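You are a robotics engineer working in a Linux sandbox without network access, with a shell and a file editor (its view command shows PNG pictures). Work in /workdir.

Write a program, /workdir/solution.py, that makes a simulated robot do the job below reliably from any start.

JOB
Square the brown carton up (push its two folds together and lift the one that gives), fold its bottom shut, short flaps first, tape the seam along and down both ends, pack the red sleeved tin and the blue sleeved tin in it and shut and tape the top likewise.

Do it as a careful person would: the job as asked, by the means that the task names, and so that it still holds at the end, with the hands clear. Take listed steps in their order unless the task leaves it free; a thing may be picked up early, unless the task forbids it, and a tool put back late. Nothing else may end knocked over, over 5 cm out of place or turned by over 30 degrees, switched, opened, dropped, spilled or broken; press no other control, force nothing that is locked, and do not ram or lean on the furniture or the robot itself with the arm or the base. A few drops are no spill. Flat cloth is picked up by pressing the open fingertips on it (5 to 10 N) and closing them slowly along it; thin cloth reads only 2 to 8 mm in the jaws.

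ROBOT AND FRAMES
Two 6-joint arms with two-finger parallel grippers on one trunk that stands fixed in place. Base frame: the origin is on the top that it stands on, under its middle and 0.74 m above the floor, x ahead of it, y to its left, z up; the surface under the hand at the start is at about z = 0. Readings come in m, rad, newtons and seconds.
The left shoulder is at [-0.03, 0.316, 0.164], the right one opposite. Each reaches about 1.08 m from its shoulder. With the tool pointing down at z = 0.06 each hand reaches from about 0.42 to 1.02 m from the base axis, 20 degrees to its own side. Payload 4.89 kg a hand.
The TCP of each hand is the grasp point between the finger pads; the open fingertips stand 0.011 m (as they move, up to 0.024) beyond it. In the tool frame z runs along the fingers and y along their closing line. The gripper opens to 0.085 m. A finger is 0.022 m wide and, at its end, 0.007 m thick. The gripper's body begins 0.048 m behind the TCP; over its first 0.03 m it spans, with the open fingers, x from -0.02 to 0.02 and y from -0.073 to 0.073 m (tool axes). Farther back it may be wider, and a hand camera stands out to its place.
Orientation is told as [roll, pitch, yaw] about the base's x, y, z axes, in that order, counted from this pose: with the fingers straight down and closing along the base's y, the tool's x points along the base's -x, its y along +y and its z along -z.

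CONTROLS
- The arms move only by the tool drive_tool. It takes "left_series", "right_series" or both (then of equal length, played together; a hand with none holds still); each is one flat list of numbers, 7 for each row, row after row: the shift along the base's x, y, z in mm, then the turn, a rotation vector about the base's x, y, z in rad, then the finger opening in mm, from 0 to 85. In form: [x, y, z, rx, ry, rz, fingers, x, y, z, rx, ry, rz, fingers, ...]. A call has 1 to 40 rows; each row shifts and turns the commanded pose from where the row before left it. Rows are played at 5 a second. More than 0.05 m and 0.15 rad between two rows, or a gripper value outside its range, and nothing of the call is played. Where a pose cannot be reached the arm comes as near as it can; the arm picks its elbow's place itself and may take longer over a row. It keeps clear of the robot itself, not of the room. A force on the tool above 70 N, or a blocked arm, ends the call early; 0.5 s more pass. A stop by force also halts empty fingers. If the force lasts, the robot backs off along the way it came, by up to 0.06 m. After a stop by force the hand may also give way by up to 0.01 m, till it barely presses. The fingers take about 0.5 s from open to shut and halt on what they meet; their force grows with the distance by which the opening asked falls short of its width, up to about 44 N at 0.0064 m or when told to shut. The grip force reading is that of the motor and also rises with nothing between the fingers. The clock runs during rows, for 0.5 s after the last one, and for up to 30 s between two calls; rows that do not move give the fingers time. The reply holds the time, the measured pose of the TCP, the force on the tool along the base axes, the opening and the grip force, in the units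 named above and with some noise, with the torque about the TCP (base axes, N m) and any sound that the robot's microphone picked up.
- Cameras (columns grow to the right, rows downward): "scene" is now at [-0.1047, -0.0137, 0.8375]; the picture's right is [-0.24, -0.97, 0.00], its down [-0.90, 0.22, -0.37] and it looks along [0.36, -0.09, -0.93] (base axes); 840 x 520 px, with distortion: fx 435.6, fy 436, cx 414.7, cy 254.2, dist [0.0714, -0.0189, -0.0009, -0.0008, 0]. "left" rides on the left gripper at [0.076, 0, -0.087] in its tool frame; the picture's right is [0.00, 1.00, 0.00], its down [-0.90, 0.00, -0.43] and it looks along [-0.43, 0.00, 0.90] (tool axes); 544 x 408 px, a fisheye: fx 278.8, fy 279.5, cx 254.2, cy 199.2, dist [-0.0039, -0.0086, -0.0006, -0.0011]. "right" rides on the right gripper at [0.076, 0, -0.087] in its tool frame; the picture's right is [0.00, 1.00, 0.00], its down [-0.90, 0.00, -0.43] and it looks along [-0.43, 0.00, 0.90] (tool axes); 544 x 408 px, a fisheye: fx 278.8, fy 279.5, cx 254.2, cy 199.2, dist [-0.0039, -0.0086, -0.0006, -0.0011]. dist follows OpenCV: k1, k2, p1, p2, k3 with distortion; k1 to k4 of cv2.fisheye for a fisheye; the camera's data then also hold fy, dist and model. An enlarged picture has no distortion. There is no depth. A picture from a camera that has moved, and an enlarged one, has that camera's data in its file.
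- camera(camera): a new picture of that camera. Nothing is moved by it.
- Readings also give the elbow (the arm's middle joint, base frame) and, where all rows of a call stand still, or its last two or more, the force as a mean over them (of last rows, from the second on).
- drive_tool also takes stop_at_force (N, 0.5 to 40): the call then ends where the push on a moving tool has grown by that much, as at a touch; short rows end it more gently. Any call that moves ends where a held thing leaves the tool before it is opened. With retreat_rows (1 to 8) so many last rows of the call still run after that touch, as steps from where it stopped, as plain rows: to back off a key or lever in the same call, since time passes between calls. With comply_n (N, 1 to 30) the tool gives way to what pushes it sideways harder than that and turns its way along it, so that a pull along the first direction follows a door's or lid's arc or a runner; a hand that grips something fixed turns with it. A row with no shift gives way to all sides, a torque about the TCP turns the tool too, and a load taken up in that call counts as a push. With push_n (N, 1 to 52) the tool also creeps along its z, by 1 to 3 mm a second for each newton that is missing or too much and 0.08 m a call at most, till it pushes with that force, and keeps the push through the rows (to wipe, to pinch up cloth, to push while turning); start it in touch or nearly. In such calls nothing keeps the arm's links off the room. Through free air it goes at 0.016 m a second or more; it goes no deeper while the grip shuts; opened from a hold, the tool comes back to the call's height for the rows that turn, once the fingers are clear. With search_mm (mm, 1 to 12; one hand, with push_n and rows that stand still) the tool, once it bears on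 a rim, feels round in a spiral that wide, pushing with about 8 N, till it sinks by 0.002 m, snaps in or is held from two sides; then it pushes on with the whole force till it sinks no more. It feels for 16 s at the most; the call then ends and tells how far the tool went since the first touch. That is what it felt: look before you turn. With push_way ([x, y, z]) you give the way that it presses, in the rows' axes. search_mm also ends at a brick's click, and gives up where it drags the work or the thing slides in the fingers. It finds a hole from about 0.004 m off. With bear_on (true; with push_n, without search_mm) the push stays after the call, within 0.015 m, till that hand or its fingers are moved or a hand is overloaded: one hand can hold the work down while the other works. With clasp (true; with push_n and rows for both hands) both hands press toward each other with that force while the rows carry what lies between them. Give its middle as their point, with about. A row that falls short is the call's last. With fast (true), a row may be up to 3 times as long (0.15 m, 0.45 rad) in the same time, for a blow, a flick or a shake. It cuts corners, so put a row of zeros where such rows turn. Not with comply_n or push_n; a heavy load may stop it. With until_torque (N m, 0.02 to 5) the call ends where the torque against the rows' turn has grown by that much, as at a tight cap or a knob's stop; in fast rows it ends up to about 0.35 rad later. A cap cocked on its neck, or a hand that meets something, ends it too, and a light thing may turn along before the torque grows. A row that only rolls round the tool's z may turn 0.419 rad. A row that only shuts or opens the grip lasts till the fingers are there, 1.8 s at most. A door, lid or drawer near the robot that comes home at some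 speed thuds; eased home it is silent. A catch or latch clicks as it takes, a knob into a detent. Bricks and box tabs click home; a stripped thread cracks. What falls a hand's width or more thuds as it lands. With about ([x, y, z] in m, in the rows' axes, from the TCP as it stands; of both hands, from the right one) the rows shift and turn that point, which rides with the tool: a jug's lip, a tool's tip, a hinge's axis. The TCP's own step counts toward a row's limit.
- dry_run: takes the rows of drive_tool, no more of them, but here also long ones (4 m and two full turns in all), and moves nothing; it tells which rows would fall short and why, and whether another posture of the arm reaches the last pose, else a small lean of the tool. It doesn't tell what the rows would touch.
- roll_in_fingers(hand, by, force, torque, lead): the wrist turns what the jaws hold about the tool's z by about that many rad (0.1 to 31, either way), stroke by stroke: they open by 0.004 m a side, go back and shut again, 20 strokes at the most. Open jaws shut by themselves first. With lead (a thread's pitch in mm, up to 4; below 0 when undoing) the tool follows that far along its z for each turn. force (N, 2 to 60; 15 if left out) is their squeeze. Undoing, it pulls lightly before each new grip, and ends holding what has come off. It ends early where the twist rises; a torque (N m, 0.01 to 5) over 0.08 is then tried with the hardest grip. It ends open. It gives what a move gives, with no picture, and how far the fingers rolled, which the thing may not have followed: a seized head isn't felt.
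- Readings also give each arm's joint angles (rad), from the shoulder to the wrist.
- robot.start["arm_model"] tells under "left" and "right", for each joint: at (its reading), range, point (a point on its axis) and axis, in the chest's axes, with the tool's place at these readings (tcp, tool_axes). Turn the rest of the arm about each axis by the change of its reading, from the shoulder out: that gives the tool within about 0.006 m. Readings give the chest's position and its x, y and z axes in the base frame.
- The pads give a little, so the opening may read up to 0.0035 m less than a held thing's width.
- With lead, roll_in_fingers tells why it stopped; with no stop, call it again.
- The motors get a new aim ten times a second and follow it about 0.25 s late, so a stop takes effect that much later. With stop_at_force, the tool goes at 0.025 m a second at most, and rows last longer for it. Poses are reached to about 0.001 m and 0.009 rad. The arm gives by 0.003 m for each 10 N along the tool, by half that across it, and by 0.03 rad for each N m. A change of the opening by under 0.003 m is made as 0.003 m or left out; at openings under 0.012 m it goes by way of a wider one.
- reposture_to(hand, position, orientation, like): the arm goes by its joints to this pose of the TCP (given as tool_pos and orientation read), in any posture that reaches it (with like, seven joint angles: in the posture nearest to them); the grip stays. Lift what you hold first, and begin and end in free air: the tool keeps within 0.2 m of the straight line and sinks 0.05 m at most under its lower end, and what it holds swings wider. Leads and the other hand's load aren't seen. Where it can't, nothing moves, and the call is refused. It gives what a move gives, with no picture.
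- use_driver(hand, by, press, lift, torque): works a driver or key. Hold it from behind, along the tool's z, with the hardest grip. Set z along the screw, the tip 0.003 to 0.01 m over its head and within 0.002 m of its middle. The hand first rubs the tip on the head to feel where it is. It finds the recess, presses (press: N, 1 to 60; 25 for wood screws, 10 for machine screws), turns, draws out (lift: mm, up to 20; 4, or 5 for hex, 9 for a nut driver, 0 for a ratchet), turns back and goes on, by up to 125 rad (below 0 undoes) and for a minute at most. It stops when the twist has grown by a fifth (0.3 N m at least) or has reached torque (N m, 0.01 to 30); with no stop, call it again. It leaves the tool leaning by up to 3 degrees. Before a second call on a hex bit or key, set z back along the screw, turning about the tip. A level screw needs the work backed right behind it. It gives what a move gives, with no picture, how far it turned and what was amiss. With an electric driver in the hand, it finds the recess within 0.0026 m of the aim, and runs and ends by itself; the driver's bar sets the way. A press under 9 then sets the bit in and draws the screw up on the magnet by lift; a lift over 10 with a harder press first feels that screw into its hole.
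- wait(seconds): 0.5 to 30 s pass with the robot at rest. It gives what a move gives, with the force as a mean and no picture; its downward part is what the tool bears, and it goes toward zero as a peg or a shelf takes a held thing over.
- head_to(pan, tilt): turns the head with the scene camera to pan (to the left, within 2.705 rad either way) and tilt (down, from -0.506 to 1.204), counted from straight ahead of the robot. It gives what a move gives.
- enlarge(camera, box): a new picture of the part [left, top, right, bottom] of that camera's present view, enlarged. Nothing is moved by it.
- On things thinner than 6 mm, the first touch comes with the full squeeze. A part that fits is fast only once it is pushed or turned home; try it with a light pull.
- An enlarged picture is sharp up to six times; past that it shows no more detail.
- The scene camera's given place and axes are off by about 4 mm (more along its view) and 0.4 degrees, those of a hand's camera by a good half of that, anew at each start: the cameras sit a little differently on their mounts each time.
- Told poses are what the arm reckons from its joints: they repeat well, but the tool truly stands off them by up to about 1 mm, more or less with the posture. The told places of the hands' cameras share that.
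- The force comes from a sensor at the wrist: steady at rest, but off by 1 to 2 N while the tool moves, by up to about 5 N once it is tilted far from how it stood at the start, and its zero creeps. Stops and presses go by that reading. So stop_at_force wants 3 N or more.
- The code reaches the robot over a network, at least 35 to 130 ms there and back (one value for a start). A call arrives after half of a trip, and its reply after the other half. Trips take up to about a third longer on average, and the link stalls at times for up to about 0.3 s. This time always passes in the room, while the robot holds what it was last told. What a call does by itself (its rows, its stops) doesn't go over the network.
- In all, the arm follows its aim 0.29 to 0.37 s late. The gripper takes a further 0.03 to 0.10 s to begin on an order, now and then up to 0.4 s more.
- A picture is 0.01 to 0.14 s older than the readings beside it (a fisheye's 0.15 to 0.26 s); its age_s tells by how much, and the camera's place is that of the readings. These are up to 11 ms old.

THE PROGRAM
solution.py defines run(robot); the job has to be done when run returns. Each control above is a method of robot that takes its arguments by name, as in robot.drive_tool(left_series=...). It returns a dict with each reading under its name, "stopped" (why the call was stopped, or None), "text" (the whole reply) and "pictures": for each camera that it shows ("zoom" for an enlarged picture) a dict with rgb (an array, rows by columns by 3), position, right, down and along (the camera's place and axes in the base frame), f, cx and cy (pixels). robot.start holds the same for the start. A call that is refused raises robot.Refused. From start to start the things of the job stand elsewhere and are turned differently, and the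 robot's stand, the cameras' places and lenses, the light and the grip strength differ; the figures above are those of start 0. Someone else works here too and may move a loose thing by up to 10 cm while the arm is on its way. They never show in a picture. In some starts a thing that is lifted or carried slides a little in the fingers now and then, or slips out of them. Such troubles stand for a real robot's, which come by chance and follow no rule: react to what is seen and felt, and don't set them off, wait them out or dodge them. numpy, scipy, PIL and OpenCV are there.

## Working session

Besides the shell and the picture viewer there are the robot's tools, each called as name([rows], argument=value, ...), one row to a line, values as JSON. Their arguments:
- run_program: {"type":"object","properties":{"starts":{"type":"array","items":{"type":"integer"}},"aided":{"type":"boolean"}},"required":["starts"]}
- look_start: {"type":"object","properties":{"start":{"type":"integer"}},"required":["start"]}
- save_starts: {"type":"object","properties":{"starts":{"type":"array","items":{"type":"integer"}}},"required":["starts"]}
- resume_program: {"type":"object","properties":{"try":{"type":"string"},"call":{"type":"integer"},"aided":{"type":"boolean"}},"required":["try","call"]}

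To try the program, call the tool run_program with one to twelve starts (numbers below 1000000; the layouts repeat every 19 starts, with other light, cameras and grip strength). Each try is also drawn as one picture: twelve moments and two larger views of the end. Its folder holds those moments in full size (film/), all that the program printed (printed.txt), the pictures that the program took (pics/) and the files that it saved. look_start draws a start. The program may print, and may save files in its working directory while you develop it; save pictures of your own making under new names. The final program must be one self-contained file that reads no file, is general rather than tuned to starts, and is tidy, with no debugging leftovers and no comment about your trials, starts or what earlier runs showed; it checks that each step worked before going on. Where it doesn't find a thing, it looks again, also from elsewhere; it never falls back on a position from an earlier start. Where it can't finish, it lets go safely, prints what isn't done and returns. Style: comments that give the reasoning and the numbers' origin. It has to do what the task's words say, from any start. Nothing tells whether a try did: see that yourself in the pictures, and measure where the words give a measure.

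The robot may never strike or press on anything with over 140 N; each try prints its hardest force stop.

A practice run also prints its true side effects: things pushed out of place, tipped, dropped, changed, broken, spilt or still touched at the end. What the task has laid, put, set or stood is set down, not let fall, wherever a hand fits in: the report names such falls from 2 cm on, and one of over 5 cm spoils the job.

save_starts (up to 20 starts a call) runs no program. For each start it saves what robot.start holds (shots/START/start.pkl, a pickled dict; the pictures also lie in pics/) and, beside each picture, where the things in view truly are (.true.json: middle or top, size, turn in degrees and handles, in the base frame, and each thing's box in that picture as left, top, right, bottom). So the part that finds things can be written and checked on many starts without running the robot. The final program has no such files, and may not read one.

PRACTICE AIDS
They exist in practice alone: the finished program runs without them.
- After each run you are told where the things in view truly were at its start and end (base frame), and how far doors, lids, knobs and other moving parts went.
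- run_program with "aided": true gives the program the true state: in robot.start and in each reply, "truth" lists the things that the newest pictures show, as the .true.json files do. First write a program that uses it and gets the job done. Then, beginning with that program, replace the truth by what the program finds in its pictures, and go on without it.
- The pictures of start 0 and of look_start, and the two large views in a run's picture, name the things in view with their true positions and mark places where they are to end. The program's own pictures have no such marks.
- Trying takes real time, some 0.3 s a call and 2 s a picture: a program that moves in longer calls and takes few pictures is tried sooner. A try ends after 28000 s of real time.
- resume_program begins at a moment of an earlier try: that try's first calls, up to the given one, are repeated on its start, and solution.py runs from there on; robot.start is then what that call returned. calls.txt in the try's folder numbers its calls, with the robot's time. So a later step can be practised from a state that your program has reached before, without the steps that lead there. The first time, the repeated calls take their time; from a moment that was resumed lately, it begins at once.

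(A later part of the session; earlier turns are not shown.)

View /workdir/v/a.png

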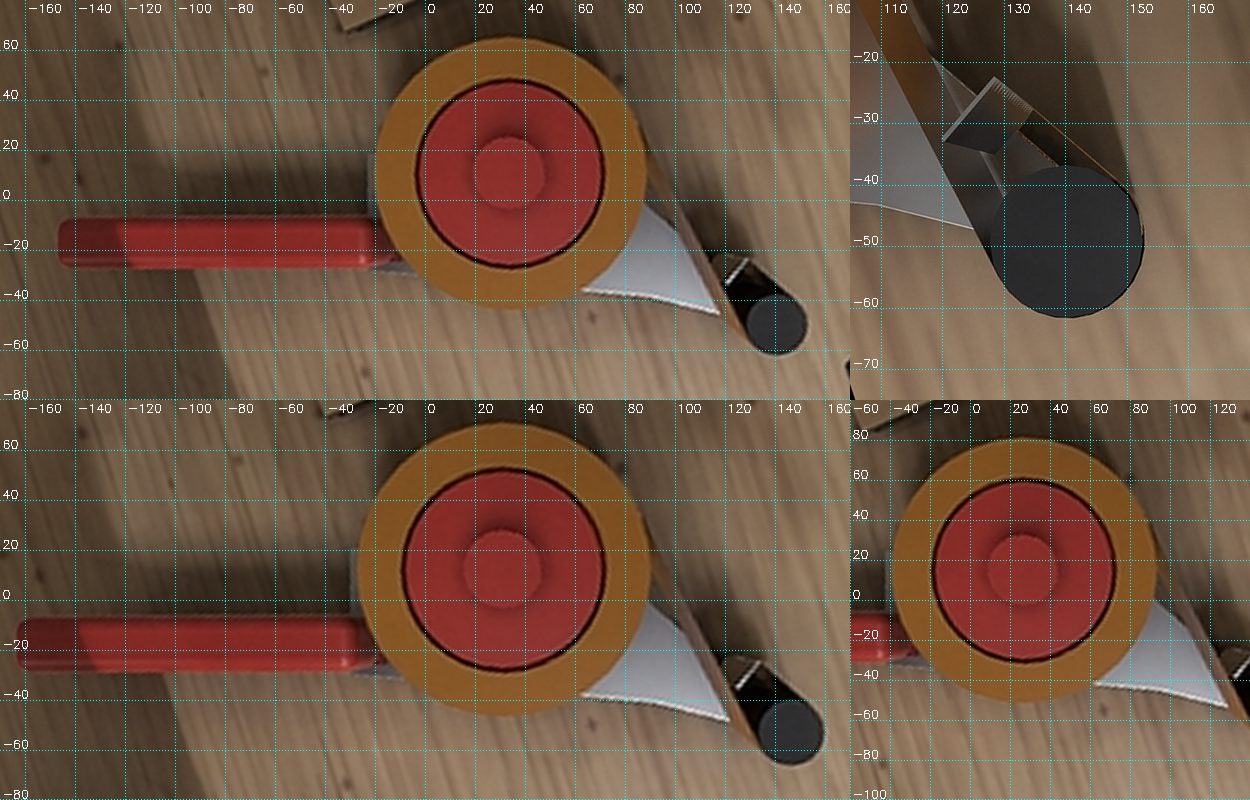

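```bash
cd /workdir; cat >> dev/xlib.py <<'E'
MIR=np.diag([1.,-1,1,1]); BASE=np.array([0.06,-0.42,0.164])
QLO=np.array([-2.967,-1.658,0.035,-1.152,-2.967,-3.054]);QHI=np.array([2.967,1.955,2.862,4.765,2.967,3.054])
def fk(h,q):
    f=np.array([np.cos(q[0]),np.sin(q[0]),0]);l=np.cross(Z,f)
    e=BASE+0.007*l+0.425*(Z*np.cos(q[1])+f*np.sin(q[1])); w1=e+0.392*(Z*np.cos(q[1]+q[2])+f*np.sin(q[1]+q[2]))
    a=q[1]+q[2]-q[3]; d=f*np.cos(a)-Z*np.sin(a); n=-Z*np.cos(a)-f*np.sin(a); z=l*np.cos(q[4])+n*np.sin(q[4])
    x=rot(z,q[5])@-d; M=T(w1+0.127*l+0.1*d+0.242*z,np.column_stack([x,np.cross(z,x),z]))
    return MIR@M@MIR if h=='left' else M
def ik(h,M,flip=1):
    if h=='left': M=MIR@M@MIR
    z=M[:3,2];w=M[:3,3]-0.242*z-BASE;rho=np.hypot(w[0],w[1])
    if rho<0.135: return None
    q0=np.arctan2(w[1],w[0])-np.arcsin(0.134/rho); q0=(q0+np.pi)%(2*np.pi)-np.pi
    f=np.array([np.cos(q0),np.sin(q0),0]);l=np.cross(Z,f)
    q4=flip*np.arccos(np.clip(z@l,-1,1)); n=(z-l*np.cos(q4))*flip; a=np.arctan2(-n@f,-n[2]); d=f*np.cos(a)-Z*np.sin(a)
    p=w-0.1*d; c=((p@f)**2+p[2]**2-0.425**2-0.392**2)/(2*0.425*0.392)
    if abs(c)>1: return None
    q2=np.arccos(c);q1=np.arctan2(p@f,p[2])-np.arctan2(0.392*np.sin(q2),0.425+0.392*c)
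    q3=(q1+q2-a+1.335)%(2*np.pi)-1.335; q5=np.arctan2(np.cross(-d,M[:3,0])@z,-d@M[:3,0])
    return np.array([q0,q1,q2,q3,q4,q5])
def qof(r,h): q=r[h+'_joint angles']; return np.array(q[:2]+q[3:])
def q7(q): return [float(x) for x in(q[0],q[1],0,*q[2:])]
def rpy(M): return [float(x) for x in Rot.from_matrix(M[:3,:3]@R0).as_euler('xyz')]
E
cat > /tmp/k.py <<'E'
import sys,pickle; sys.path.insert(0,'dev')
from xlib import *
for s in(0,1,2):
    d=pickle.load(open(f'shots/{s}/start.pkl','rb'))
    for h in('left','right'):
        M=T(d[h+'_tool_pos'],Rot.from_euler('xyz',d[h+'_orientation']).as_matrix()@R0)
        print(np.round(gap(fk(h,qof(d,h)),M),4),ik(h,M)-qof(d,h))
E
python3 /tmp/k.py
dev/mk.sh <<'E'
import pickle
def run(robot):
    b=Bot(robot); A=np.array
    b.go(left=[b.by('left',Z*0.15),T([0.4,0.3,0.42],R0)],right=[b.by('right',Z*0.1),T([0.42,-0.25,0.42],R0)])
    b.go(left=T([0.38,0.12,0.42],frame(-Y,Z)),right=T([0.38,-0.12,0.42],frame(-Z,-X)))
    b.cam('left'); b.zoom(A([0.38,-0.12,0.52]),0.17,'left')
    b.go(right=T([0.38,-0.12,0.42],frame(-Z,-Y)),gr=0)
    b.zoom(A([0.38,-0.12,0.52]),0.17,'left')
    b.go(right=T([0.42,-0.4,0.42],R0),gr=85)
    b.go(left=T([0.30,0.08,0.3],frame([-0.6,-0.3,-0.3],Z)))
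    b.cam('left')
    b.go(left=T([0.2,0.15,0.4],frame([-0.4,-0.6,-0.3],Z)))
    b.cam('left')
E
```

```text
[0.0007 0.002 ] [-0.0004 -0.0013  0.0002  0.001  -0.0002 -0.0004]
[0.0006 0.002 ] [ 0.0008 -0.0005 -0.0005  0.0009 -0.0002  0.0008]
[0.0004 0.001 ] [-0.0002 -0.0003  0.0015  0.0023 -0.0002 -0.0002]
[0.0008 0.0029] [ 0.0012  0.0007 -0.0004 -0.0018  0.0007 -0.0008]
[0.0006 0.002 ] [-0.0009  0.     -0.0009 -0.0008 -0.0002  0.0011]
[0.0004 0.0003] [ 0.0007  0.0002 -0.0001  0.0001 -0.0003  0.0007]
```

run_program(starts=[1], aided=true)

```text
start 1: the program ran to its end; ended at 20 s after 13 calls; force stops 0; side effects: none; picture: runs/011_start1/film.png
truly, at the start (base frame, m): brown carton middle [0.305, 0.1, 0.002], turned -83.0 degrees; red sleeved tin middle [0.218, 0.287, 0.021], turned -137.0 degrees; brown carton inside top [0.261, 0.095, 0.079], turned -83.0 degrees; blue sleeved tin middle [0.439, 0.297, 0.021], turned -126.0 degrees; leaflet middle [0.578, -0.007, 0.133], turned -95.0 degrees; flat strap middle [0.418, 0.75, 0.015], turned -90.0 degrees; flat strap middle [0.466, 0.75, 0.015], turned -90.0 degrees; brown carton left top flap middle [0.386, 0.135, 0.008], turned to 0.0 degrees (shut 90.0, open 0.0); brown carton front top flap middle [0.393, 0.111, 0.002], turned to 0.0 degrees (shut 90.0, open 0.0); brown carton back top flap middle [0.411, -0.038, 0.011], turned to 0.0 degrees (shut 90.0, open 0.0); leaflet middle [0.597, 0.75, 0.133], turned -90.0 degrees; brown carton left wall middle [0.302, 0.125, 0.008], turned to 2.0 degrees (shut 90.0, open 0.0); brown carton back wall middle [0.323, -0.049, 0.011], turned to 178.0 degrees (shut 90.0, open 0.0); tack pin middle [0.324, 0.495, 0.025], turned -90.0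 degrees; tack pin middle [0.281, 0.495, 0.025], turned -90.0 degrees; tack pin middle [0.238, 0.495, 0.025], turned -90.0 degrees
truly, at the end (base frame, m): red sleeved tin middle [0.218, 0.287, 0.021], turned -137.0 degrees; brown carton inside top [0.261, 0.095, 0.079], turned -83.0 degrees; blue sleeved tin middle [0.439, 0.297, 0.021], turned -126.0 degrees; brown carton left bottom flap middle [0.218, 0.115, 0.008], turned to 0.0 degrees (shut 90.0, open 0.0); brown carton front bottom flap middle [0.217, 0.089, 0.002], turned to 0.0 degrees (shut 90.0, open 0.0); brown carton left wall middle [0.302, 0.125, 0.008], turned to 2.0 degrees (shut 90.0, open 0.0); brown carton left top flap middle [0.386, 0.135, 0.008], turned to 0.0 degrees (shut 90.0, open 0.0); brown carton back bottom flap middle [0.235, -0.06, 0.011], turned to 0.0 degrees (shut 90.0, open 0.0); brown carton front top flap middle [0.393, 0.111, 0.002], turned to 0.0 degrees (shut 90.0, open 0.0); red tape gun middle [0.229, -0.25, 0.029], turned -18.0 degrees
truly, parts that move: brown carton left top flap turns from 90 (shut) to 0 (open) degrees: 0 at the start, 0 to 0 on the way, 0 at the end; brown carton front top flap turns from 90 (shut) to 0 (open) degrees: 0 at the start, 0 to 0 on the way, 0 at the end; brown carton back top flap turns from 90 (shut) to 0 (open) degrees: 0 at the start, 0 to 0 on the way, 0 at the end; brown carton left wall turns from 90 (shut) to 0 (open) degrees: 2 at the start, 2 to 2 on the way, 2 at the end; brown carton back wall turns from 90 (shut) to 0 (open) degrees: 178 at the start, 178 to 178 on the way, 178 at the end; brown carton back bottom flap turns from 90 (shut) to 0 (open) degrees: 0 at the start, 0 to 0 on the way, 0 at the end; brown carton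 left bottom flap turns from 90 (shut) to 0 (open) degrees: 0 at the start, 0 to 0 on the way, 0 at the end; brown carton front bottom flap turns from 90 (shut) to 0 (open) degrees: 0 at the start, 0 to 0 on the way, 0 at the end
```

```bash
cd /workdir; python3 dev/mont.py last 4 400
```

```text
/workdir/runs/011_start1 7
```

View /workdir/v/a.png

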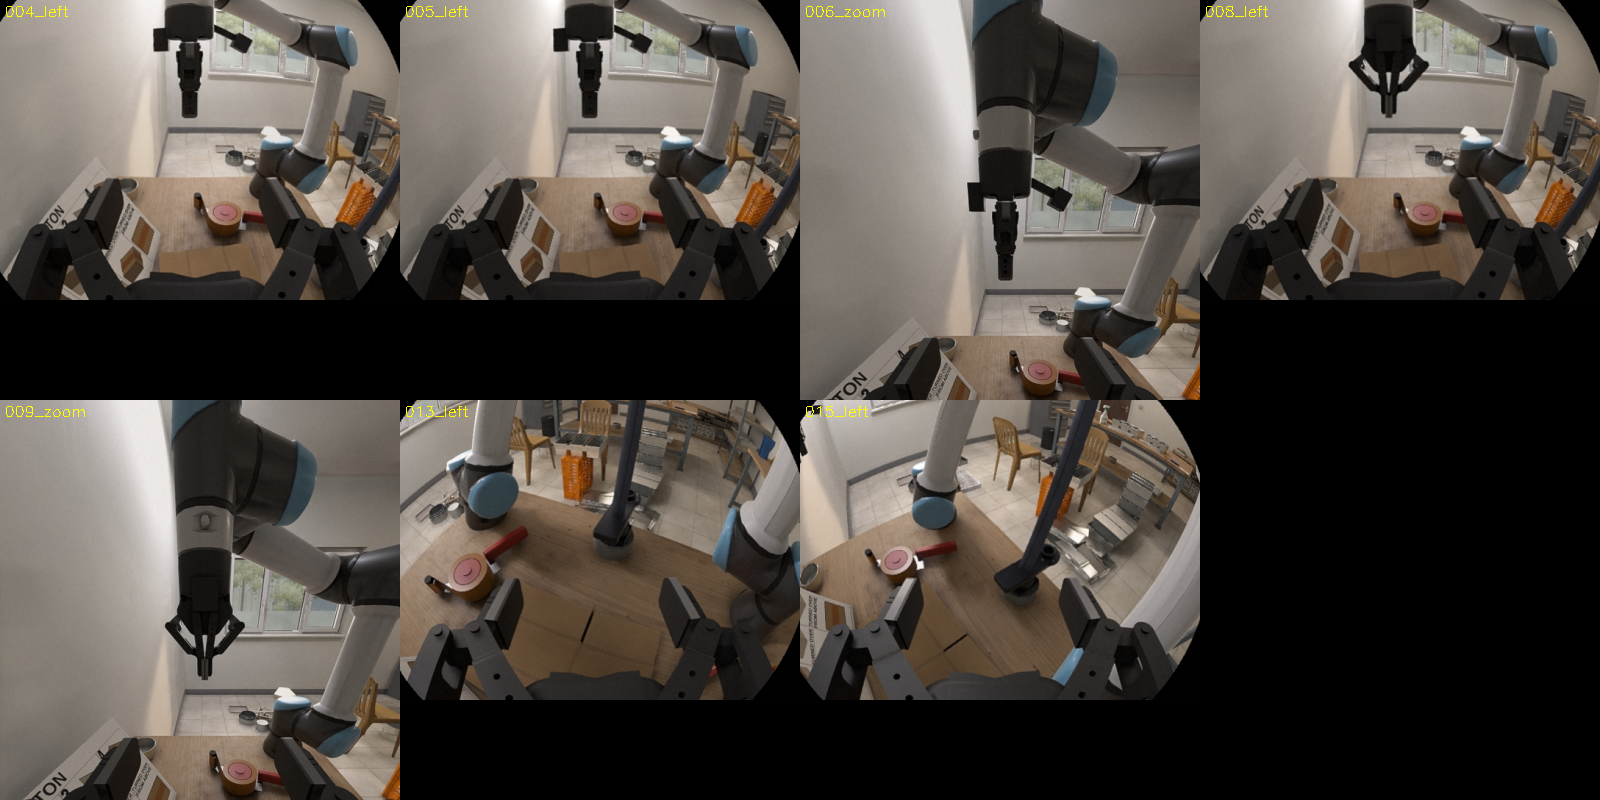

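```bash
cd /workdir; cat >> dev/xlib.py <<'E'
def rect(P,G,x0,x1,y0,y1,s,grid,gam=1.0):
    xs=np.arange(x0,x1,s);ys=np.arange(y1,y0,-s); XX,YY=np.meshgrid(xs,ys)
    uv=project(P,ap(G,np.stack([XX,YY,XX*0],-1))).astype(np.float32)
    im=cv2.remap(P['rgb'][...,::-1].copy(),uv[...,0],uv[...,1],cv2.INTER_CUBIC); im=(255*(im/255.)**gam).astype(np.uint8)
    for x in np.arange(np.ceil(x0/grid)*grid,x1,grid):
        c=int(round((x-x0)/s)); im[::3,min(c,im.shape[1]-1)]=(255,255,0); cv2.putText(im,'%d'%round(x*1000),(c+2,12),0,0.35,(0,0,255),1)
    for y in np.arange(np.ceil(y0/grid)*grid,y1,grid):
        c=int(round((y1-y)/s)); im[min(c,im.shape[0]-1),::3]=(255,255,0); cv2.putText(im,'%d'%round(y*1000),(2,c-2),0,0.35,(0,0,255),1)
    return im
E
cat > /tmp/g.py <<'E'
import sys; sys.path.insert(0,'dev')
from xlib import *
d='runs/011_start1/pics/'
G=T([0.38,-0.12,0.42],np.column_stack([-X,Z,Y]))
a=rect(loadpic(d+'006_zoom.png'),G,-0.08,0.11,-0.04,0.2,0.0004,0.02,0.6)
b=rect(loadpic(d+'009_zoom.png'),G,-0.09,0.09,-0.04,0.2,0.0004,0.02,0.6)
c=rect(loadpic(d+'015_left.png'),T([0,0,0],np.column_stack([-X,Z,Y])),-0.15,0.2,-0.04,0.44,0.0008,0.04,0.6)
cv2.imwrite('v/a.png',np.hstack([a[:600],b[:600],c[:600]]))
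E
python3 /tmp/g.py
```

```text
(no output)
```

View /workdir/v/a.png

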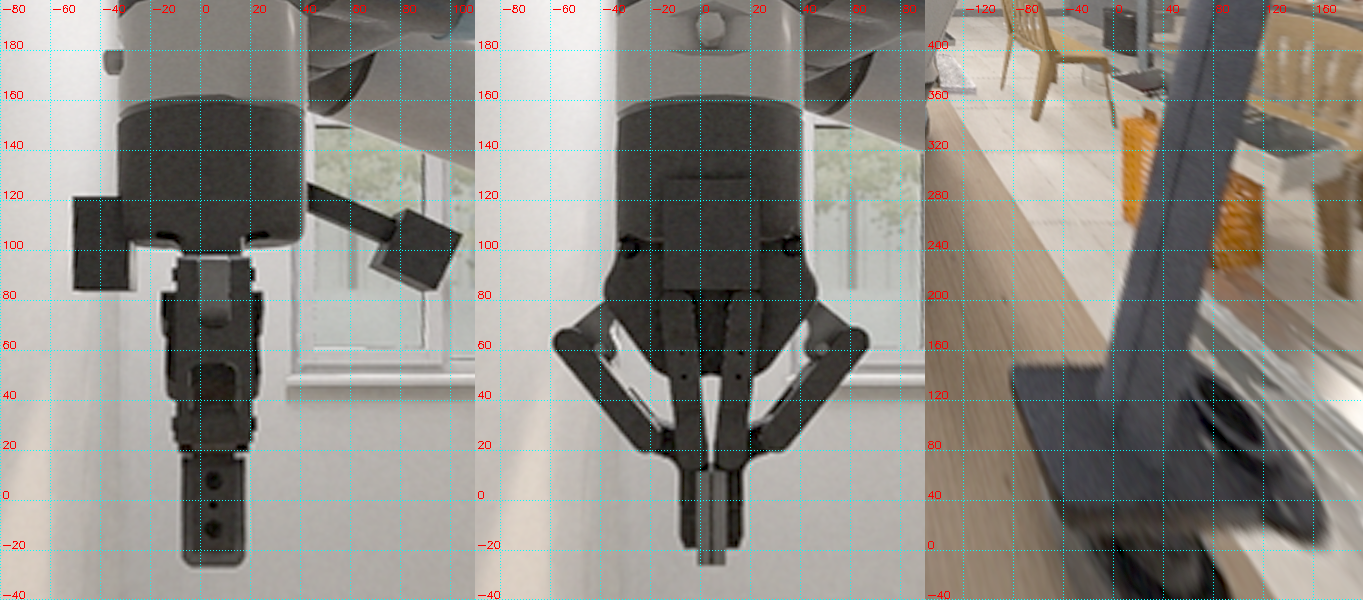

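```bash
cd /workdir; dev/mk.sh <<'E'
import pickle,re
def run(robot):
    b=Bot(robot); A=np.array; rng=np.random.default_rng(1); out=[]
    def rnd(tmax):
        return rot(Z,rng.uniform(0,6.28))@rot(X,rng.uniform(0,tmax))@rot(Z,rng.uniform(0,6.28))@R0
    def ok(h,M,flip):
        q=ik(h,M,flip); return q is not None and (q>QLO+0.03).all() and (q<QHI-0.03).all() and abs(np.sin(q[4]))>0.25
    def probe(h,gen,n,flip=1):
        k=0
        while k<n:
            S,G=gen(); path=[lerp(b.cmd[h],S,s) for s in(0.25,0.5,0.75,1)]+[lerp(S,G,(i+1)/36) for i in range(36)]
            if not all(ok(h,M,flip) for M in path): continue
            qs=A([ik(h,M,flip) for M in [b.cmd[h]]+path])
            if np.abs(np.diff(qs,axis=0)).max()>1.2: continue
            rows=[];P=b.cmd[h]
            for B in path: rows+=list((B[:3,3]-P[:3,3])*1000)+list(Rot.from_matrix(B[:3,:3]@P[:3,:3].T).as_rotvec())+[85];P=B
            t0=time.time()
            try: r=robot.dry_run(**{h+'_series':[float(x) for x in rows]})
            except robot.Refused as e: continue
            out.append(dict(h=h,qs=qs[1:],other=qof(b.r,'left' if h=='right' else 'right'),text=r['text'],dt=time.time()-t0)); k+=1
            pickle.dump(out,open('probe1.pkl','wb'))
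    def own():
        a=rng.uniform(-1.3,1.3);R=rnd(1.0);z=rng.uniform(0.02,0.3);d=A([np.cos(a),np.sin(a),0]);c=A([0.06,-0.42,z])
        return T(c+d*0.5,R),T(c+d*rng.uniform(0.1,0.25),R)
    def post():
        a=rng.uniform(-1.3,0.8);R=rnd(1.6);z=rng.uniform(0.02,0.5);d=A([np.cos(a),np.sin(a),0]);c=A([0,0,z])
        return T(c+d*0.4,R),T(c+d*0.02,R)
    def other():
        R=rnd(1.6);c=b.cmd['left'][:3,3]-b.cmd['left'][:3,2]*rng.uniform(0,0.25)+rng.normal(0,0.03,3);d=unit([rng.normal(0,0.6),-1,rng.normal(0,0.5)])
        return T(c+d*0.3,R),T(c,R)
    b.go(left=b.by('left',Z*0.1),right=[b.by('right',Z*0.1),T([0.48,-0.35,0.38],R0)])
    probe('right',own,50); probe('right',post,40)
    b.go(left=T([0.36,0.1,0.3],R0)); probe('right',other,40)
    print(np.mean([o['dt'] for o in out])); print(out[0]['text'][:600])
E
```

```text
(no output)
```

run_program(starts=[1], aided=true)

```text
start 1: the program ran to its end; ended at 22 s after 132 calls; force stops 0; side effects: none; picture: runs/012_start1/film.png
truly, at the start (base frame, m): brown carton middle [0.305, 0.1, 0.002], turned -83.0 degrees; red sleeved tin middle [0.218, 0.287, 0.021], turned -137.0 degrees; brown carton inside top [0.261, 0.095, 0.079], turned -83.0 degrees; blue sleeved tin middle [0.439, 0.297, 0.021], turned -126.0 degrees; leaflet middle [0.578, -0.007, 0.133], turned -95.0 degrees; flat strap middle [0.418, 0.75, 0.015], turned -90.0 degrees; flat strap middle [0.466, 0.75, 0.015], turned -90.0 degrees; brown carton left top flap middle [0.386, 0.135, 0.008], turned to 0.0 degrees (shut 90.0, open 0.0); brown carton front top flap middle [0.393, 0.111, 0.002], turned to 0.0 degrees (shut 90.0, open 0.0); brown carton back top flap middle [0.411, -0.038, 0.011], turned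 to 0.0 degrees (shut 90.0, open 0.0); leaflet middle [0.597, 0.75, 0.133], turned -90.0 degrees; brown carton left wall middle [0.302, 0.125, 0.008], turned to 2.0 degrees (shut 90.0, open 0.0); brown carton back wall middle [0.323, -0.049, 0.011], turned to 178.0 degrees (shut 90.0, open 0.0); tack pin middle [0.324, 0.495, 0.025], turned -90.0 degrees; tack pin middle [0.281, 0.495, 0.025], turned -90.0 degrees; tack pin middle [0.238, 0.495, 0.025], turned -90.0 degrees
truly, at the end (base frame, m): brown carton middle [0.305, 0.1, 0.002], turned -83.0 degrees; red sleeved tin middle [0.218, 0.287, 0.021], turned -137.0 degrees; brown carton inside top [0.261, 0.095, 0.079], turned -83.0 degrees; blue sleeved tin middle [0.439, 0.297, 0.021], turned -126.0 degrees; brown carton left top flap middle [0.386, 0.135, 0.008], turned to 0.0 degrees (shut 90.0, open 0.0); brown carton left wall middle [0.302, 0.125, 0.008], turned to 2.0 degrees (shut 90.0, open 0.0); brown carton front top flap middle [0.393, 0.111, 0.002], turned to 0.0 degrees (shut 90.0, open 0.0); leaflet middle [0.578, -0.007, 0.133], turned -95.0 degrees; brown carton back top flap middle [0.411, -0.038, 0.011], turned to 0.0 degrees (shut 90.0, open 0.0); brown carton left bottom flap middle [0.218, 0.115, 0.008], turned to 0.0 degrees (shut 90.0, open 0.0); brown carton back wall middle [0.323, -0.049, 0.011], turned to 178.0 degrees (shut 90.0, open 0.0); brown carton front bottom flap middle [0.217, 0.089, 0.002], turned to 0.0 degrees (shut 90.0, open 0.0); brown carton right top flap middle [0.411, -0.063, 0.004], turned to -0.0 degrees (shut 90.0, open 0.0); brown carton right wall middle [0.326, -0.074, 0.004], turned to 2.0 degrees (shut 90.0, open 0.0); brown carton back bottom flap middle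 [0.235, -0.06, 0.011], turned to 0.0 degrees (shut 90.0, open 0.0); brown carton right bottom flap middle [0.242, -0.084, 0.004], turned to -0.0 degrees (shut 90.0, open 0.0)
truly, parts that move: brown carton left top flap turns from 90 (shut) to 0 (open) degrees: 0 at the start, 0 to 0 on the way, 0 at the end; brown carton front top flap turns from 90 (shut) to 0 (open) degrees: 0 at the start, 0 to 0 on the way, 0 at the end; brown carton back top flap turns from 90 (shut) to 0 (open) degrees: 0 at the start, 0 to 0 on the way, 0 at the end; brown carton left wall turns from 90 (shut) to 0 (open) degrees: 2 at the start, 2 to 2 on the way, 2 at the end; brown carton back wall turns from 90 (shut) to 0 (open) degrees: 178 at the start, 178 to 178 on the way, 178 at the end; brown carton left bottom flap turns from 90 (shut) to 0 (open) degrees: 0 at the start, 0 to 0 on the way, 0 at the end; brown carton front bottom flap turns from 90 (shut) to 0 (open) degrees: 0 at the start, 0 to 0 on the way, 0 at the end; brown carton back bottom flap turns from 90 (shut) to 0 (open) degrees: 0 at the start, 0 to 0 on the way, 0 at the end
0.4084275098947378
right hand would fall short: row 34, 35, 36, 37, 38, 39, 40 (row 34: the arm would meet the robot's body; short by 0.012 m and 0.0 rad; no clear posture reaches the last pose from here; it does with the tool turned by [-0.419, 0.314, 0.017] rad about the base axes)
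```

```bash
cd /workdir; ls runs/012_start1 runs/012_start1/* | head -12 | tr '\n' ' '; cat >> dev/xlib.py <<'E'
NAMES=['base','shoulder','upper','elbow','fore','w1','w2','w3','links','fingers','camera','block']
def caps(h,q,op=0.085):
    f=np.array([np.cos(q[0]),np.sin(q[0]),0]);l=np.cross(Z,f); up=Z*np.cos(q[1])+f*np.sin(q[1]); fo=Z*np.cos(q[1]+q[2])+f*np.sin(q[1]+q[2])
    e=BASE+0.007*l+0.425*up; w1=e+0.392*fo
    a=q[1]+q[2]-q[3]; d=f*np.cos(a)-Z*np.sin(a); M=fk('right',q); z=M[:3,2]; p5=w1+0.127*l; w=p5+0.1*d
    C=[(BASE-Z*0.1,BASE+Z*0.02,0.06),(BASE+0.038*l,BASE+0.158*l,0.06),(BASE+0.138*l,BASE+0.138*l+0.4*up,0.05),(e+0.02*l,e+0.14*l,0.055),(e+0.01*fo,e+0.39*fo,0.038),
       (w1-0.02*l,w1+0.12*l,0.04),(p5-0.01*d,p5+0.11*d,0.04),(w-0.02*z,w+0.11*z,0.04),(ap(M,[0,-0.05,-0.05]),ap(M,[0,0.05,-0.05]),0.024),
       (ap(M,[0,-op/2-0.003,0.002]),ap(M,[0,op/2+0.003,0.002]),0.012),(ap(M,[0.05,0,-0.112]),ap(M,[0.083,0,-0.1]),0.02),(ap(M,[-0.04,0,-0.103]),ap(M,[-0.04,0,-0.103]),0.026)]
    A=np.array([c[0] for c in C]);B=np.array([c[1] for c in C]); r=np.array([c[2] for c in C])
    if h=='left': A=A*[1,-1,1];B=B*[1,-1,1]
    return A,B,r
def segd(A,B,C,D):
    u=(B-A)[:,None];v=(D-C)[None];w=A[:,None]-C[None]
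    a=(u*u).sum(-1)+1e-12;b=(u*v).sum(-1);c=(v*v).sum(-1)+1e-12;d=(u*w).sum(-1);e=(v*w).sum(-1)
    s=np.clip((b*e-c*d)/(a*c-b*b+1e-14),0,1);t=np.clip((b*s+e)/c,0,1);s=np.clip((b*t-d)/a,0,1)
    return np.linalg.norm(w+s[...,None]*u-t[...,None]*v,axis=-1)
E
cat > /tmp/p.py <<'E'
import sys,pickle,re,glob; sys.path.insert(0,'dev')
from xlib import *
out=pickle.load(open(glob.glob('runs/012_start1/**/probe1.pkl',recursive=True)[0],'rb'))
post=(np.array([[0,0,0.1],[0,0,0.0],[0.06,0,0.09]]),np.array([[-0.12,0,0.8],[0,0,0.05],[-0.06,0,0.09]]),np.array([0.03,0.055,0.03]))
def dist(h,q,qo):
    A,B,r=caps(h,q); res=[]
    D=segd(A,B,A,B)-r[:,None]-r[None]
    for i in range(12):
        for j in range(i):
            if (i>=5 and j<=2) or (i>=8 and j in(3,4,5)) or (i==7 and j in (3,4)) or (i==4 and j<=1): res.append((D[i,j],NAMES[i],NAMES[j]))
    D=segd(A,B,*post[:2])-r[:,None]-post[2]; i,j=np.unravel_index(D.argmin(),D.shape); res.append((D[i,j],NAMES[i],'post%d'%j))
    C,E,s=caps('left',qo); D=segd(A,B,C,E)-r[:,None]-s; i,j=np.unravel_index(D.argmin(),D.shape); res.append((D[i,j],NAMES[i],'O'+NAMES[j]))
    return min(res)
from collections import defaultdict
R=defaultdict(list)
for k,o in enumerate(out):
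    m=re.search(r'fall short: row (\d+).*?\(row (\d+): ([^;]*);',o['text'])
    if not m:
        d=min(dist('right',q,o['other']) for q in o['qs']); R['free'].append('%d:%s-%s'%(d[0]*1000,d[1],d[2])); continue
    i=int(m[1])-1
    if i<5: continue
    d0=dist('right',o['qs'][i-1],o['other']);d1=dist('right',o['qs'][i],o['other'])
    R[(d1[1],d1[2],m[3][-12:])].append('%d/%d'%(d0[0]*1000,d1[0]*1000))
for k,v in sorted(R.items(),key=str): print(k,' '.join(v))
E
python3 /tmp/p.py
```

```text
runs/012_start1/calls.txt runs/012_start1/film.png runs/012_start1/printed.txt runs/012_start1/probe1.pkl runs/012_start1/solution.py  runs/012_start1: calls.txt film film.png pics printed.txt free 81:w3-fore 60:block-w1 79:camera-w1 81:camera-w1 74:camera-w1 40:fingers-shoulder 82:w3-fore 44:links-shoulder 53:links-post2 82:w3-fore 45:fingers-upper 75:w3-fore 35:camera-shoulder 62:fingers-shoulder 72:camera-w1 78:camera-w1 84:camera-w1 51:fingers-shoulder 74:camera-shoulder 71:w3-fore 52:fingers-shoulder 82:w3-fore 35:camera-fore 60:camera-w1 35:elbow-post0 68:fingers-base 80:camera-w1 80:links-shoulder 78:camera-w1 65:block-w1 -25:camera-post0 -26:camera-post0 -4:links-post0 -33:links-post0 -22:fingers-post0 3:fingers-post0 6:fingers-post0 -21:fingers-post0 12:fingers-post0 -2:fingers-post0 -23:camera-post0 -12:links-post0 -16:links-post0 -27:links-Ofingers -25:fingers-Ow3 -36:block-Ow3 -24:fingers-Olinks -15:links-Olinks -34:fingers-Olinks 7:fingers-Ow3 9:fingers-Ow3 -25:block-Ow3 -38:links-Olinks
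('block', 'Ocamera', 'he other arm') -36/-41
('block', 'Ow2', 'he other arm') -13/-19
('block', 'Ow3', 'he other arm') -11/-17
('block', 'post0', "robot's body") -19/-26
('camera', 'Ow2', 'he other arm') -3/-10
('camera', 'Ow3', 'he other arm') -13/-21
('camera', 'post0', "robot's body") -36/-45
('camera', 'shoulder', "robot's body") 16/6 20/12 25/13 23/20
('elbow', 'post0', "robot's body") 14/2 -7/-13 -8/-20 26/9 31/13
('fingers', 'Ow2', 'he other arm') -6/-13 -1/-8 0/-8 0/-1 3/-3
('fingers', 'Ow3', 'he other arm') 0/-7
('fingers', 'post0', "robot's body") -18/-26 -15/-25 -14/-24
('fingers', 'post1', "robot's body") -20/-28 -31/-40 -19/-29 5/-3
('fingers', 'post2', "robot's body") -9/-14
('fingers', 'shoulder', "robot's body") 21/10 24/15 23/9
('fingers', 'upper', "robot's body") 35/25
('links', 'Oblock', 'he other arm') -16/-22
('links', 'Olinks', 'he other arm') -7/-11
('links', 'Ow2', 'he other arm') 2/-4 0/-6 5/0 2/-4 5/0
('links', 'Ow3', 'he other arm') -35/-37 18/10 12/4
('links', 'base', "robot's body") 27/18
('links', 'post0', "robot's body") -16/-25 -13/-17 -23/-33
('links', 'post2', "robot's body") -12/-12
('links', 'shoulder', "robot's body") 8/-4 37/26 29/19 41/28 36/27
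('w1', 'base', "robot's body") 40/34 36/31 34/34
('w2', 'Ow2', 'he other arm') -4/-10
('w2', 'Ow3', 'he other arm') 1/-6
('w2', 'post0', "robot's body") -12/-18 -20/-28 -23/-30 -17/-23
('w3', 'Ocamera', 'he other arm') 12/8
('w3', 'Ow2', 'he other arm') -2/-8 -4/-12
```

```bash
cd /workdir; cat >> dev/xlib.py <<'E'
ROLLER=np.array([0.141,-0.05,0.029])
def gunpose(p,s,phi):
    gx=-Z*np.cos(phi)-s*np.sin(phi); gy=-s*np.cos(phi)+Z*np.sin(phi)
    return at(p,np.column_stack([gx,gy,np.cross(gx,gy)]),ROLLER)
E
dev/mk.sh <<'E'
def run(robot):
    b=Bot(robot); A=np.array
    b.head(-0.1,1.15)
    G=T([0.229,-0.25,0],rot(Z,rad(-18))); H=T([-0.045,-0.018,0.032],frame(-Z,-X))
    b.go(left=[b.by('left',Z*0.08),T([0.35,0.2,0.33],R0)],right=[b.by('right',Z*0.1),T([0.48,-0.35,0.38],R0),T([0.35,-0.7,0.35],R0)])
    b.go(left=[T([0.25,-0.15,0.25],(G@H)[:3,:3]),T(Z*0.08)@G@H],gl=45); b.go(left=G@H,step=0.02); b.rep('at',['left'])
    b.go(gl=0,n=3); b.rep('grip',['left'])
    b.go(left=b.by('left',Z*0.1),step=0.02);b.wait(); b.rep('lift',['left'])
    b.zoom(A([0.23,-0.25,0.12]),0.15); print(b.truth.get('red tape gun'))
    b.go(left=T([0.1,0.2,0.25])@G@H)
    P=lambda x,z,phi: gunpose(A([x,0.0,z]),X,rad(phi))@H
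    b.go(left=P(0.24,0.06,20)); b.wait(); b.rep('ready',['left'])
    b.go(right=[T([0.4,-0.35,0.3],R0),look(A([0.3,-0.25,0.14]),A([0.3,0,0.04]))],gr=85)
    b.zoom(A([0.27,0,0.06]),0.09,'right'); print(b.truth.get('red tape gun'))
    F0=b.F('left')
    b.go(left=P(0.24,0.01,20),stop_at_force=3); b.rep('touch',['left']); print(ap(b.pose('left')@inv(H),ROLLER))
    z=ap(b.cmd['left']@inv(H),ROLLER)[2]-0.002
    b.go(left=P(0.24,z,20)); b.rep('press',['left'])
    b.zoom(A([0.27,0,0.04]),0.07,'right')
    for x in(0.26,0.29,0.33):
        b.go(left=P(x,z,20),step=0.006); b.rep('x%d'%(x*1000),['left'])
    b.zoom(A([0.3,0,0.04]),0.09,'right'); b.carton()
E
```

```text
(no output)
```

run_program(starts=[1], aided=true)

```text
start 1: the program ran to its end; ended at 40 s after 24 calls; force stops 0; side effects: none; picture: runs/013_start1/film.png
truly, at the start (base frame, m): brown carton middle [0.305, 0.1, 0.002], turned -83.0 degrees; red sleeved tin middle [0.218, 0.287, 0.021], turned -137.0 degrees; brown carton inside top [0.261, 0.095, 0.079], turned -83.0 degrees; blue sleeved tin middle [0.439, 0.297, 0.021], turned -126.0 degrees; leaflet middle [0.578, -0.007, 0.133], turned -95.0 degrees; flat strap middle [0.418, 0.75, 0.015], turned -90.0 degrees; flat strap middle [0.466, 0.75, 0.015], turned -90.0 degrees; brown carton left top flap middle [0.386, 0.135, 0.008], turned to 0.0 degrees (shut 90.0, open 0.0); brown carton front top flap middle [0.393, 0.111, 0.002], turned to 0.0 degrees (shut 90.0, open 0.0); brown carton back top flap middle [0.411, -0.038, 0.011], turned to 0.0 degrees (shut 90.0, open 0.0); leaflet middle [0.597, 0.75, 0.133], turned -90.0 degrees; brown carton left wall middle [0.302, 0.125, 0.008], turned to 2.0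 degrees (shut 90.0, open 0.0); brown carton back wall middle [0.323, -0.049, 0.011], turned to 178.0 degrees (shut 90.0, open 0.0); tack pin middle [0.324, 0.495, 0.025], turned -90.0 degrees; tack pin middle [0.281, 0.495, 0.025], turned -90.0 degrees; tack pin middle [0.238, 0.495, 0.025], turned -90.0 degrees
truly, at the end (base frame, m): brown carton middle [0.305, 0.1, 0.002], turned -83.0 degrees; red sleeved tin middle [0.218, 0.287, 0.021], turned -137.0 degrees; brown carton inside top [0.261, 0.095, 0.079], turned -83.0 degrees; blue sleeved tin middle [0.439, 0.297, 0.021], turned -126.0 degrees; brown carton right wall middle [0.326, -0.074, 0.004], turned to 2.0 degrees (shut 90.0, open 0.0); brown carton back wall middle [0.323, -0.049, 0.011], turned to 178.0 degrees (shut 90.0, open 0.0); brown carton right bottom flap middle [0.242, -0.084, 0.004], turned to -0.0 degrees (shut 90.0, open 0.0); red tape gun middle [0.229, -0.25, 0.029], turned -18.0 degrees; brown carton back bottom flap middle [0.235, -0.06, 0.011], turned to 0.0 degrees (shut 90.0, open 0.0); brown carton back top flap middle [0.411, -0.038, 0.011], turned to 0.0 degrees (shut 90.0, open 0.0); leaflet middle [0.578, -0.007, 0.133], turned -95.0 degrees; brown carton front bottom flap middle [0.217, 0.089, 0.002], turned to 0.0 degrees (shut 90.0, open 0.0); brown carton front top flap middle [0.393, 0.111, 0.002], turned to 0.0 degrees (shut 90.0, open 0.0); brown carton left wall middle [0.302, 0.125, 0.008], turned to 2.0 degrees (shut 90.0, open 0.0); brown carton left top flap middle [0.386, 0.135, 0.008], turned to 0.0 degrees (shut 90.0, open 0.0); brown carton left bottom flap middle [0.218, 0.115, 0.008], turned to 0.0 degrees (shut 90.0, open 0.0)
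truly, parts that move: brown carton left top flap turns from 90 (shut) to 0 (open) degrees: 0 at the start, 0 to 0 on the way, 0 at the end; brown carton front top flap turns from 90 (shut) to 0 (open) degrees: 0 at the start, 0 to 0 on the way, 0 at the end; brown carton back top flap turns from 90 (shut) to 0 (open) degrees: 0 at the start, 0 to 0 on the way, 0 at the end; brown carton left wall turns from 90 (shut) to 0 (open) degrees: 2 at the start, 2 to 2 on the way, 2 at the end; brown carton back wall turns from 90 (shut) to 0 (open) degrees: 178 at the start, 178 to 178 on the way, 178 at the end; brown carton left bottom flap turns from 90 (shut) to 0 (open) degrees: 0 at the start, 0 to 0 on the way, 0 at the end; brown carton front bottom flap turns from 90 (shut) to 0 (open) degrees: 0 at the start, 0 to 0 on the way, 0 at the end; brown carton back bottom flap turns from 90 (shut) to 0 (open) degrees: 0 at the start, 0 to 0 on the way, 0 at the end
SHORT left 0.155 0.0 [1.058, 0.29, 0.0, 1.543, 1.831, 1.573, 0.744] ['left hand out of reach, approached as far as the arm can: row 11 (row 11: the arm would meet the other arm; short by 0.006 m and 0.0 rad)']
SHORT left 0.155 0.0 [1.058, 0.356, 0.0, 1.672, 2.025, 1.571, 0.742] []
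at t=12 |l p[238,-168,147] F[-1.1,0.6,-0.2] M[-0.09,-0.14,0.01] w45.1
SHORT left 0.155 0.0 [1.058, 0.356, 0.0, 1.672, 2.026, 1.571, 0.742] []
grip t=14 |l p[238,-168,147] F[-0.9,0.6,-0.3] M[-0.08,-0.11,0.01] w0.0
SHORT left 0.14 0.0 [1.058, 0.29, 0.0, 1.546, 1.833, 1.571, 0.742] ['left hand out of reach, approached as far as the arm can: row 5 (row 5: the arm would meet the other arm; short by 0.02 m and 0.0 rad)']
lift t=17 |l p[238,-168,227] F[-0.5,1.1,-0.3] M[-0.14,-0.07,-0.01] w0.0
{'name': 'red tape gun', 'centre': [0.229, -0.25, 0.029], 'size': [0.307, 0.125, 0.058], 'yaw': -18.0, 'tilt': 0, 'foot_top_z': [0.0, 0.058], 'handles': [[0.134, -0.238, 0.029]]}
SHORT left 0.14 0.0 [0.663, -0.079, 0.0, 1.571, 1.492, 1.569, 0.349] []
SHORT left 0.14 0.0 [-0.171, -0.288, 0.0, 2.197, 0.351, 0.171, 0.363] []
ready t=25 |l p[330,89,341] F[-1.6,-1.3,-2.0] M[-0.32,-0.04,0.17] w0.0
{'name': 'red tape gun', 'centre': [0.229, -0.25, 0.029], 'size': [0.307, 0.125, 0.058], 'yaw': -18.0, 'tilt': 0, 'foot_top_z': [0.0, 0.058], 'handles': [[0.134, -0.238, 0.029]]}
SHORT left 0.14 0.0 [-0.171, -0.223, 0.0, 2.292, 0.506, 0.173, 0.358] []
touch t=33 |l p[330,89,291] F[-2.1,-0.8,-1.7] M[-0.27,-0.01,0.26] w0.0
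[0.2962 0.086  0.1053]
SHORT left 0.14 0.0 [-0.171, -0.222, 0.0, 2.295, 0.515, 0.173, 0.361] []
press t=34 |l p[330,89,289] F[-1.8,-0.7,-1.5] M[-0.24,-0.02,0.2] w0.0
SHORT left 0.14 0.0 [-0.159, -0.164, 0.0, 2.251, 0.531, 0.162, 0.363] []
x260 t=35 |l p[350,89,289] F[-2.1,-1.0,-1.4] M[-0.23,-0.05,0.23] w0.0
SHORT left 0.14 0.0 [-0.143, -0.084, 0.0, 2.183, 0.545, 0.145, 0.365] []
x290 t=37 |l p[380,89,289] F[-2.3,-1.9,-1.4] M[-0.23,-0.03,0.26] w0.0
SHORT left 0.14 0.0 [-0.124, 0.016, 0.0, 2.087, 0.552, 0.127, 0.368] []
x330 t=39 |l p[420,88,289] F[-2.1,-1.6,-1.2] M[-0.2,-0.02,0.24] w0.0
 left_top=0.0 front_top=0.0 back_top=0.0 left_wall=2.0 back_wall=178.0 left_bottom=0.0 front_bottom=0.0 back_bottom=0.0 right_wall=2.0 right_bottom=-0.0 {'centre': [0.305, 0.1, 0.002], 'size': [0.2, 0.101, 0.004], 'yaw': -83.0, 'tilt': 0}
```

```bash
cd /workdir; python3 dev/mont.py last 4 400 zoom; tail -2 runs/013*/calls.txt
```

```text
/workdir/runs/013_start1 4
23 39.5 s camera
24 39.5 s enlarge
```

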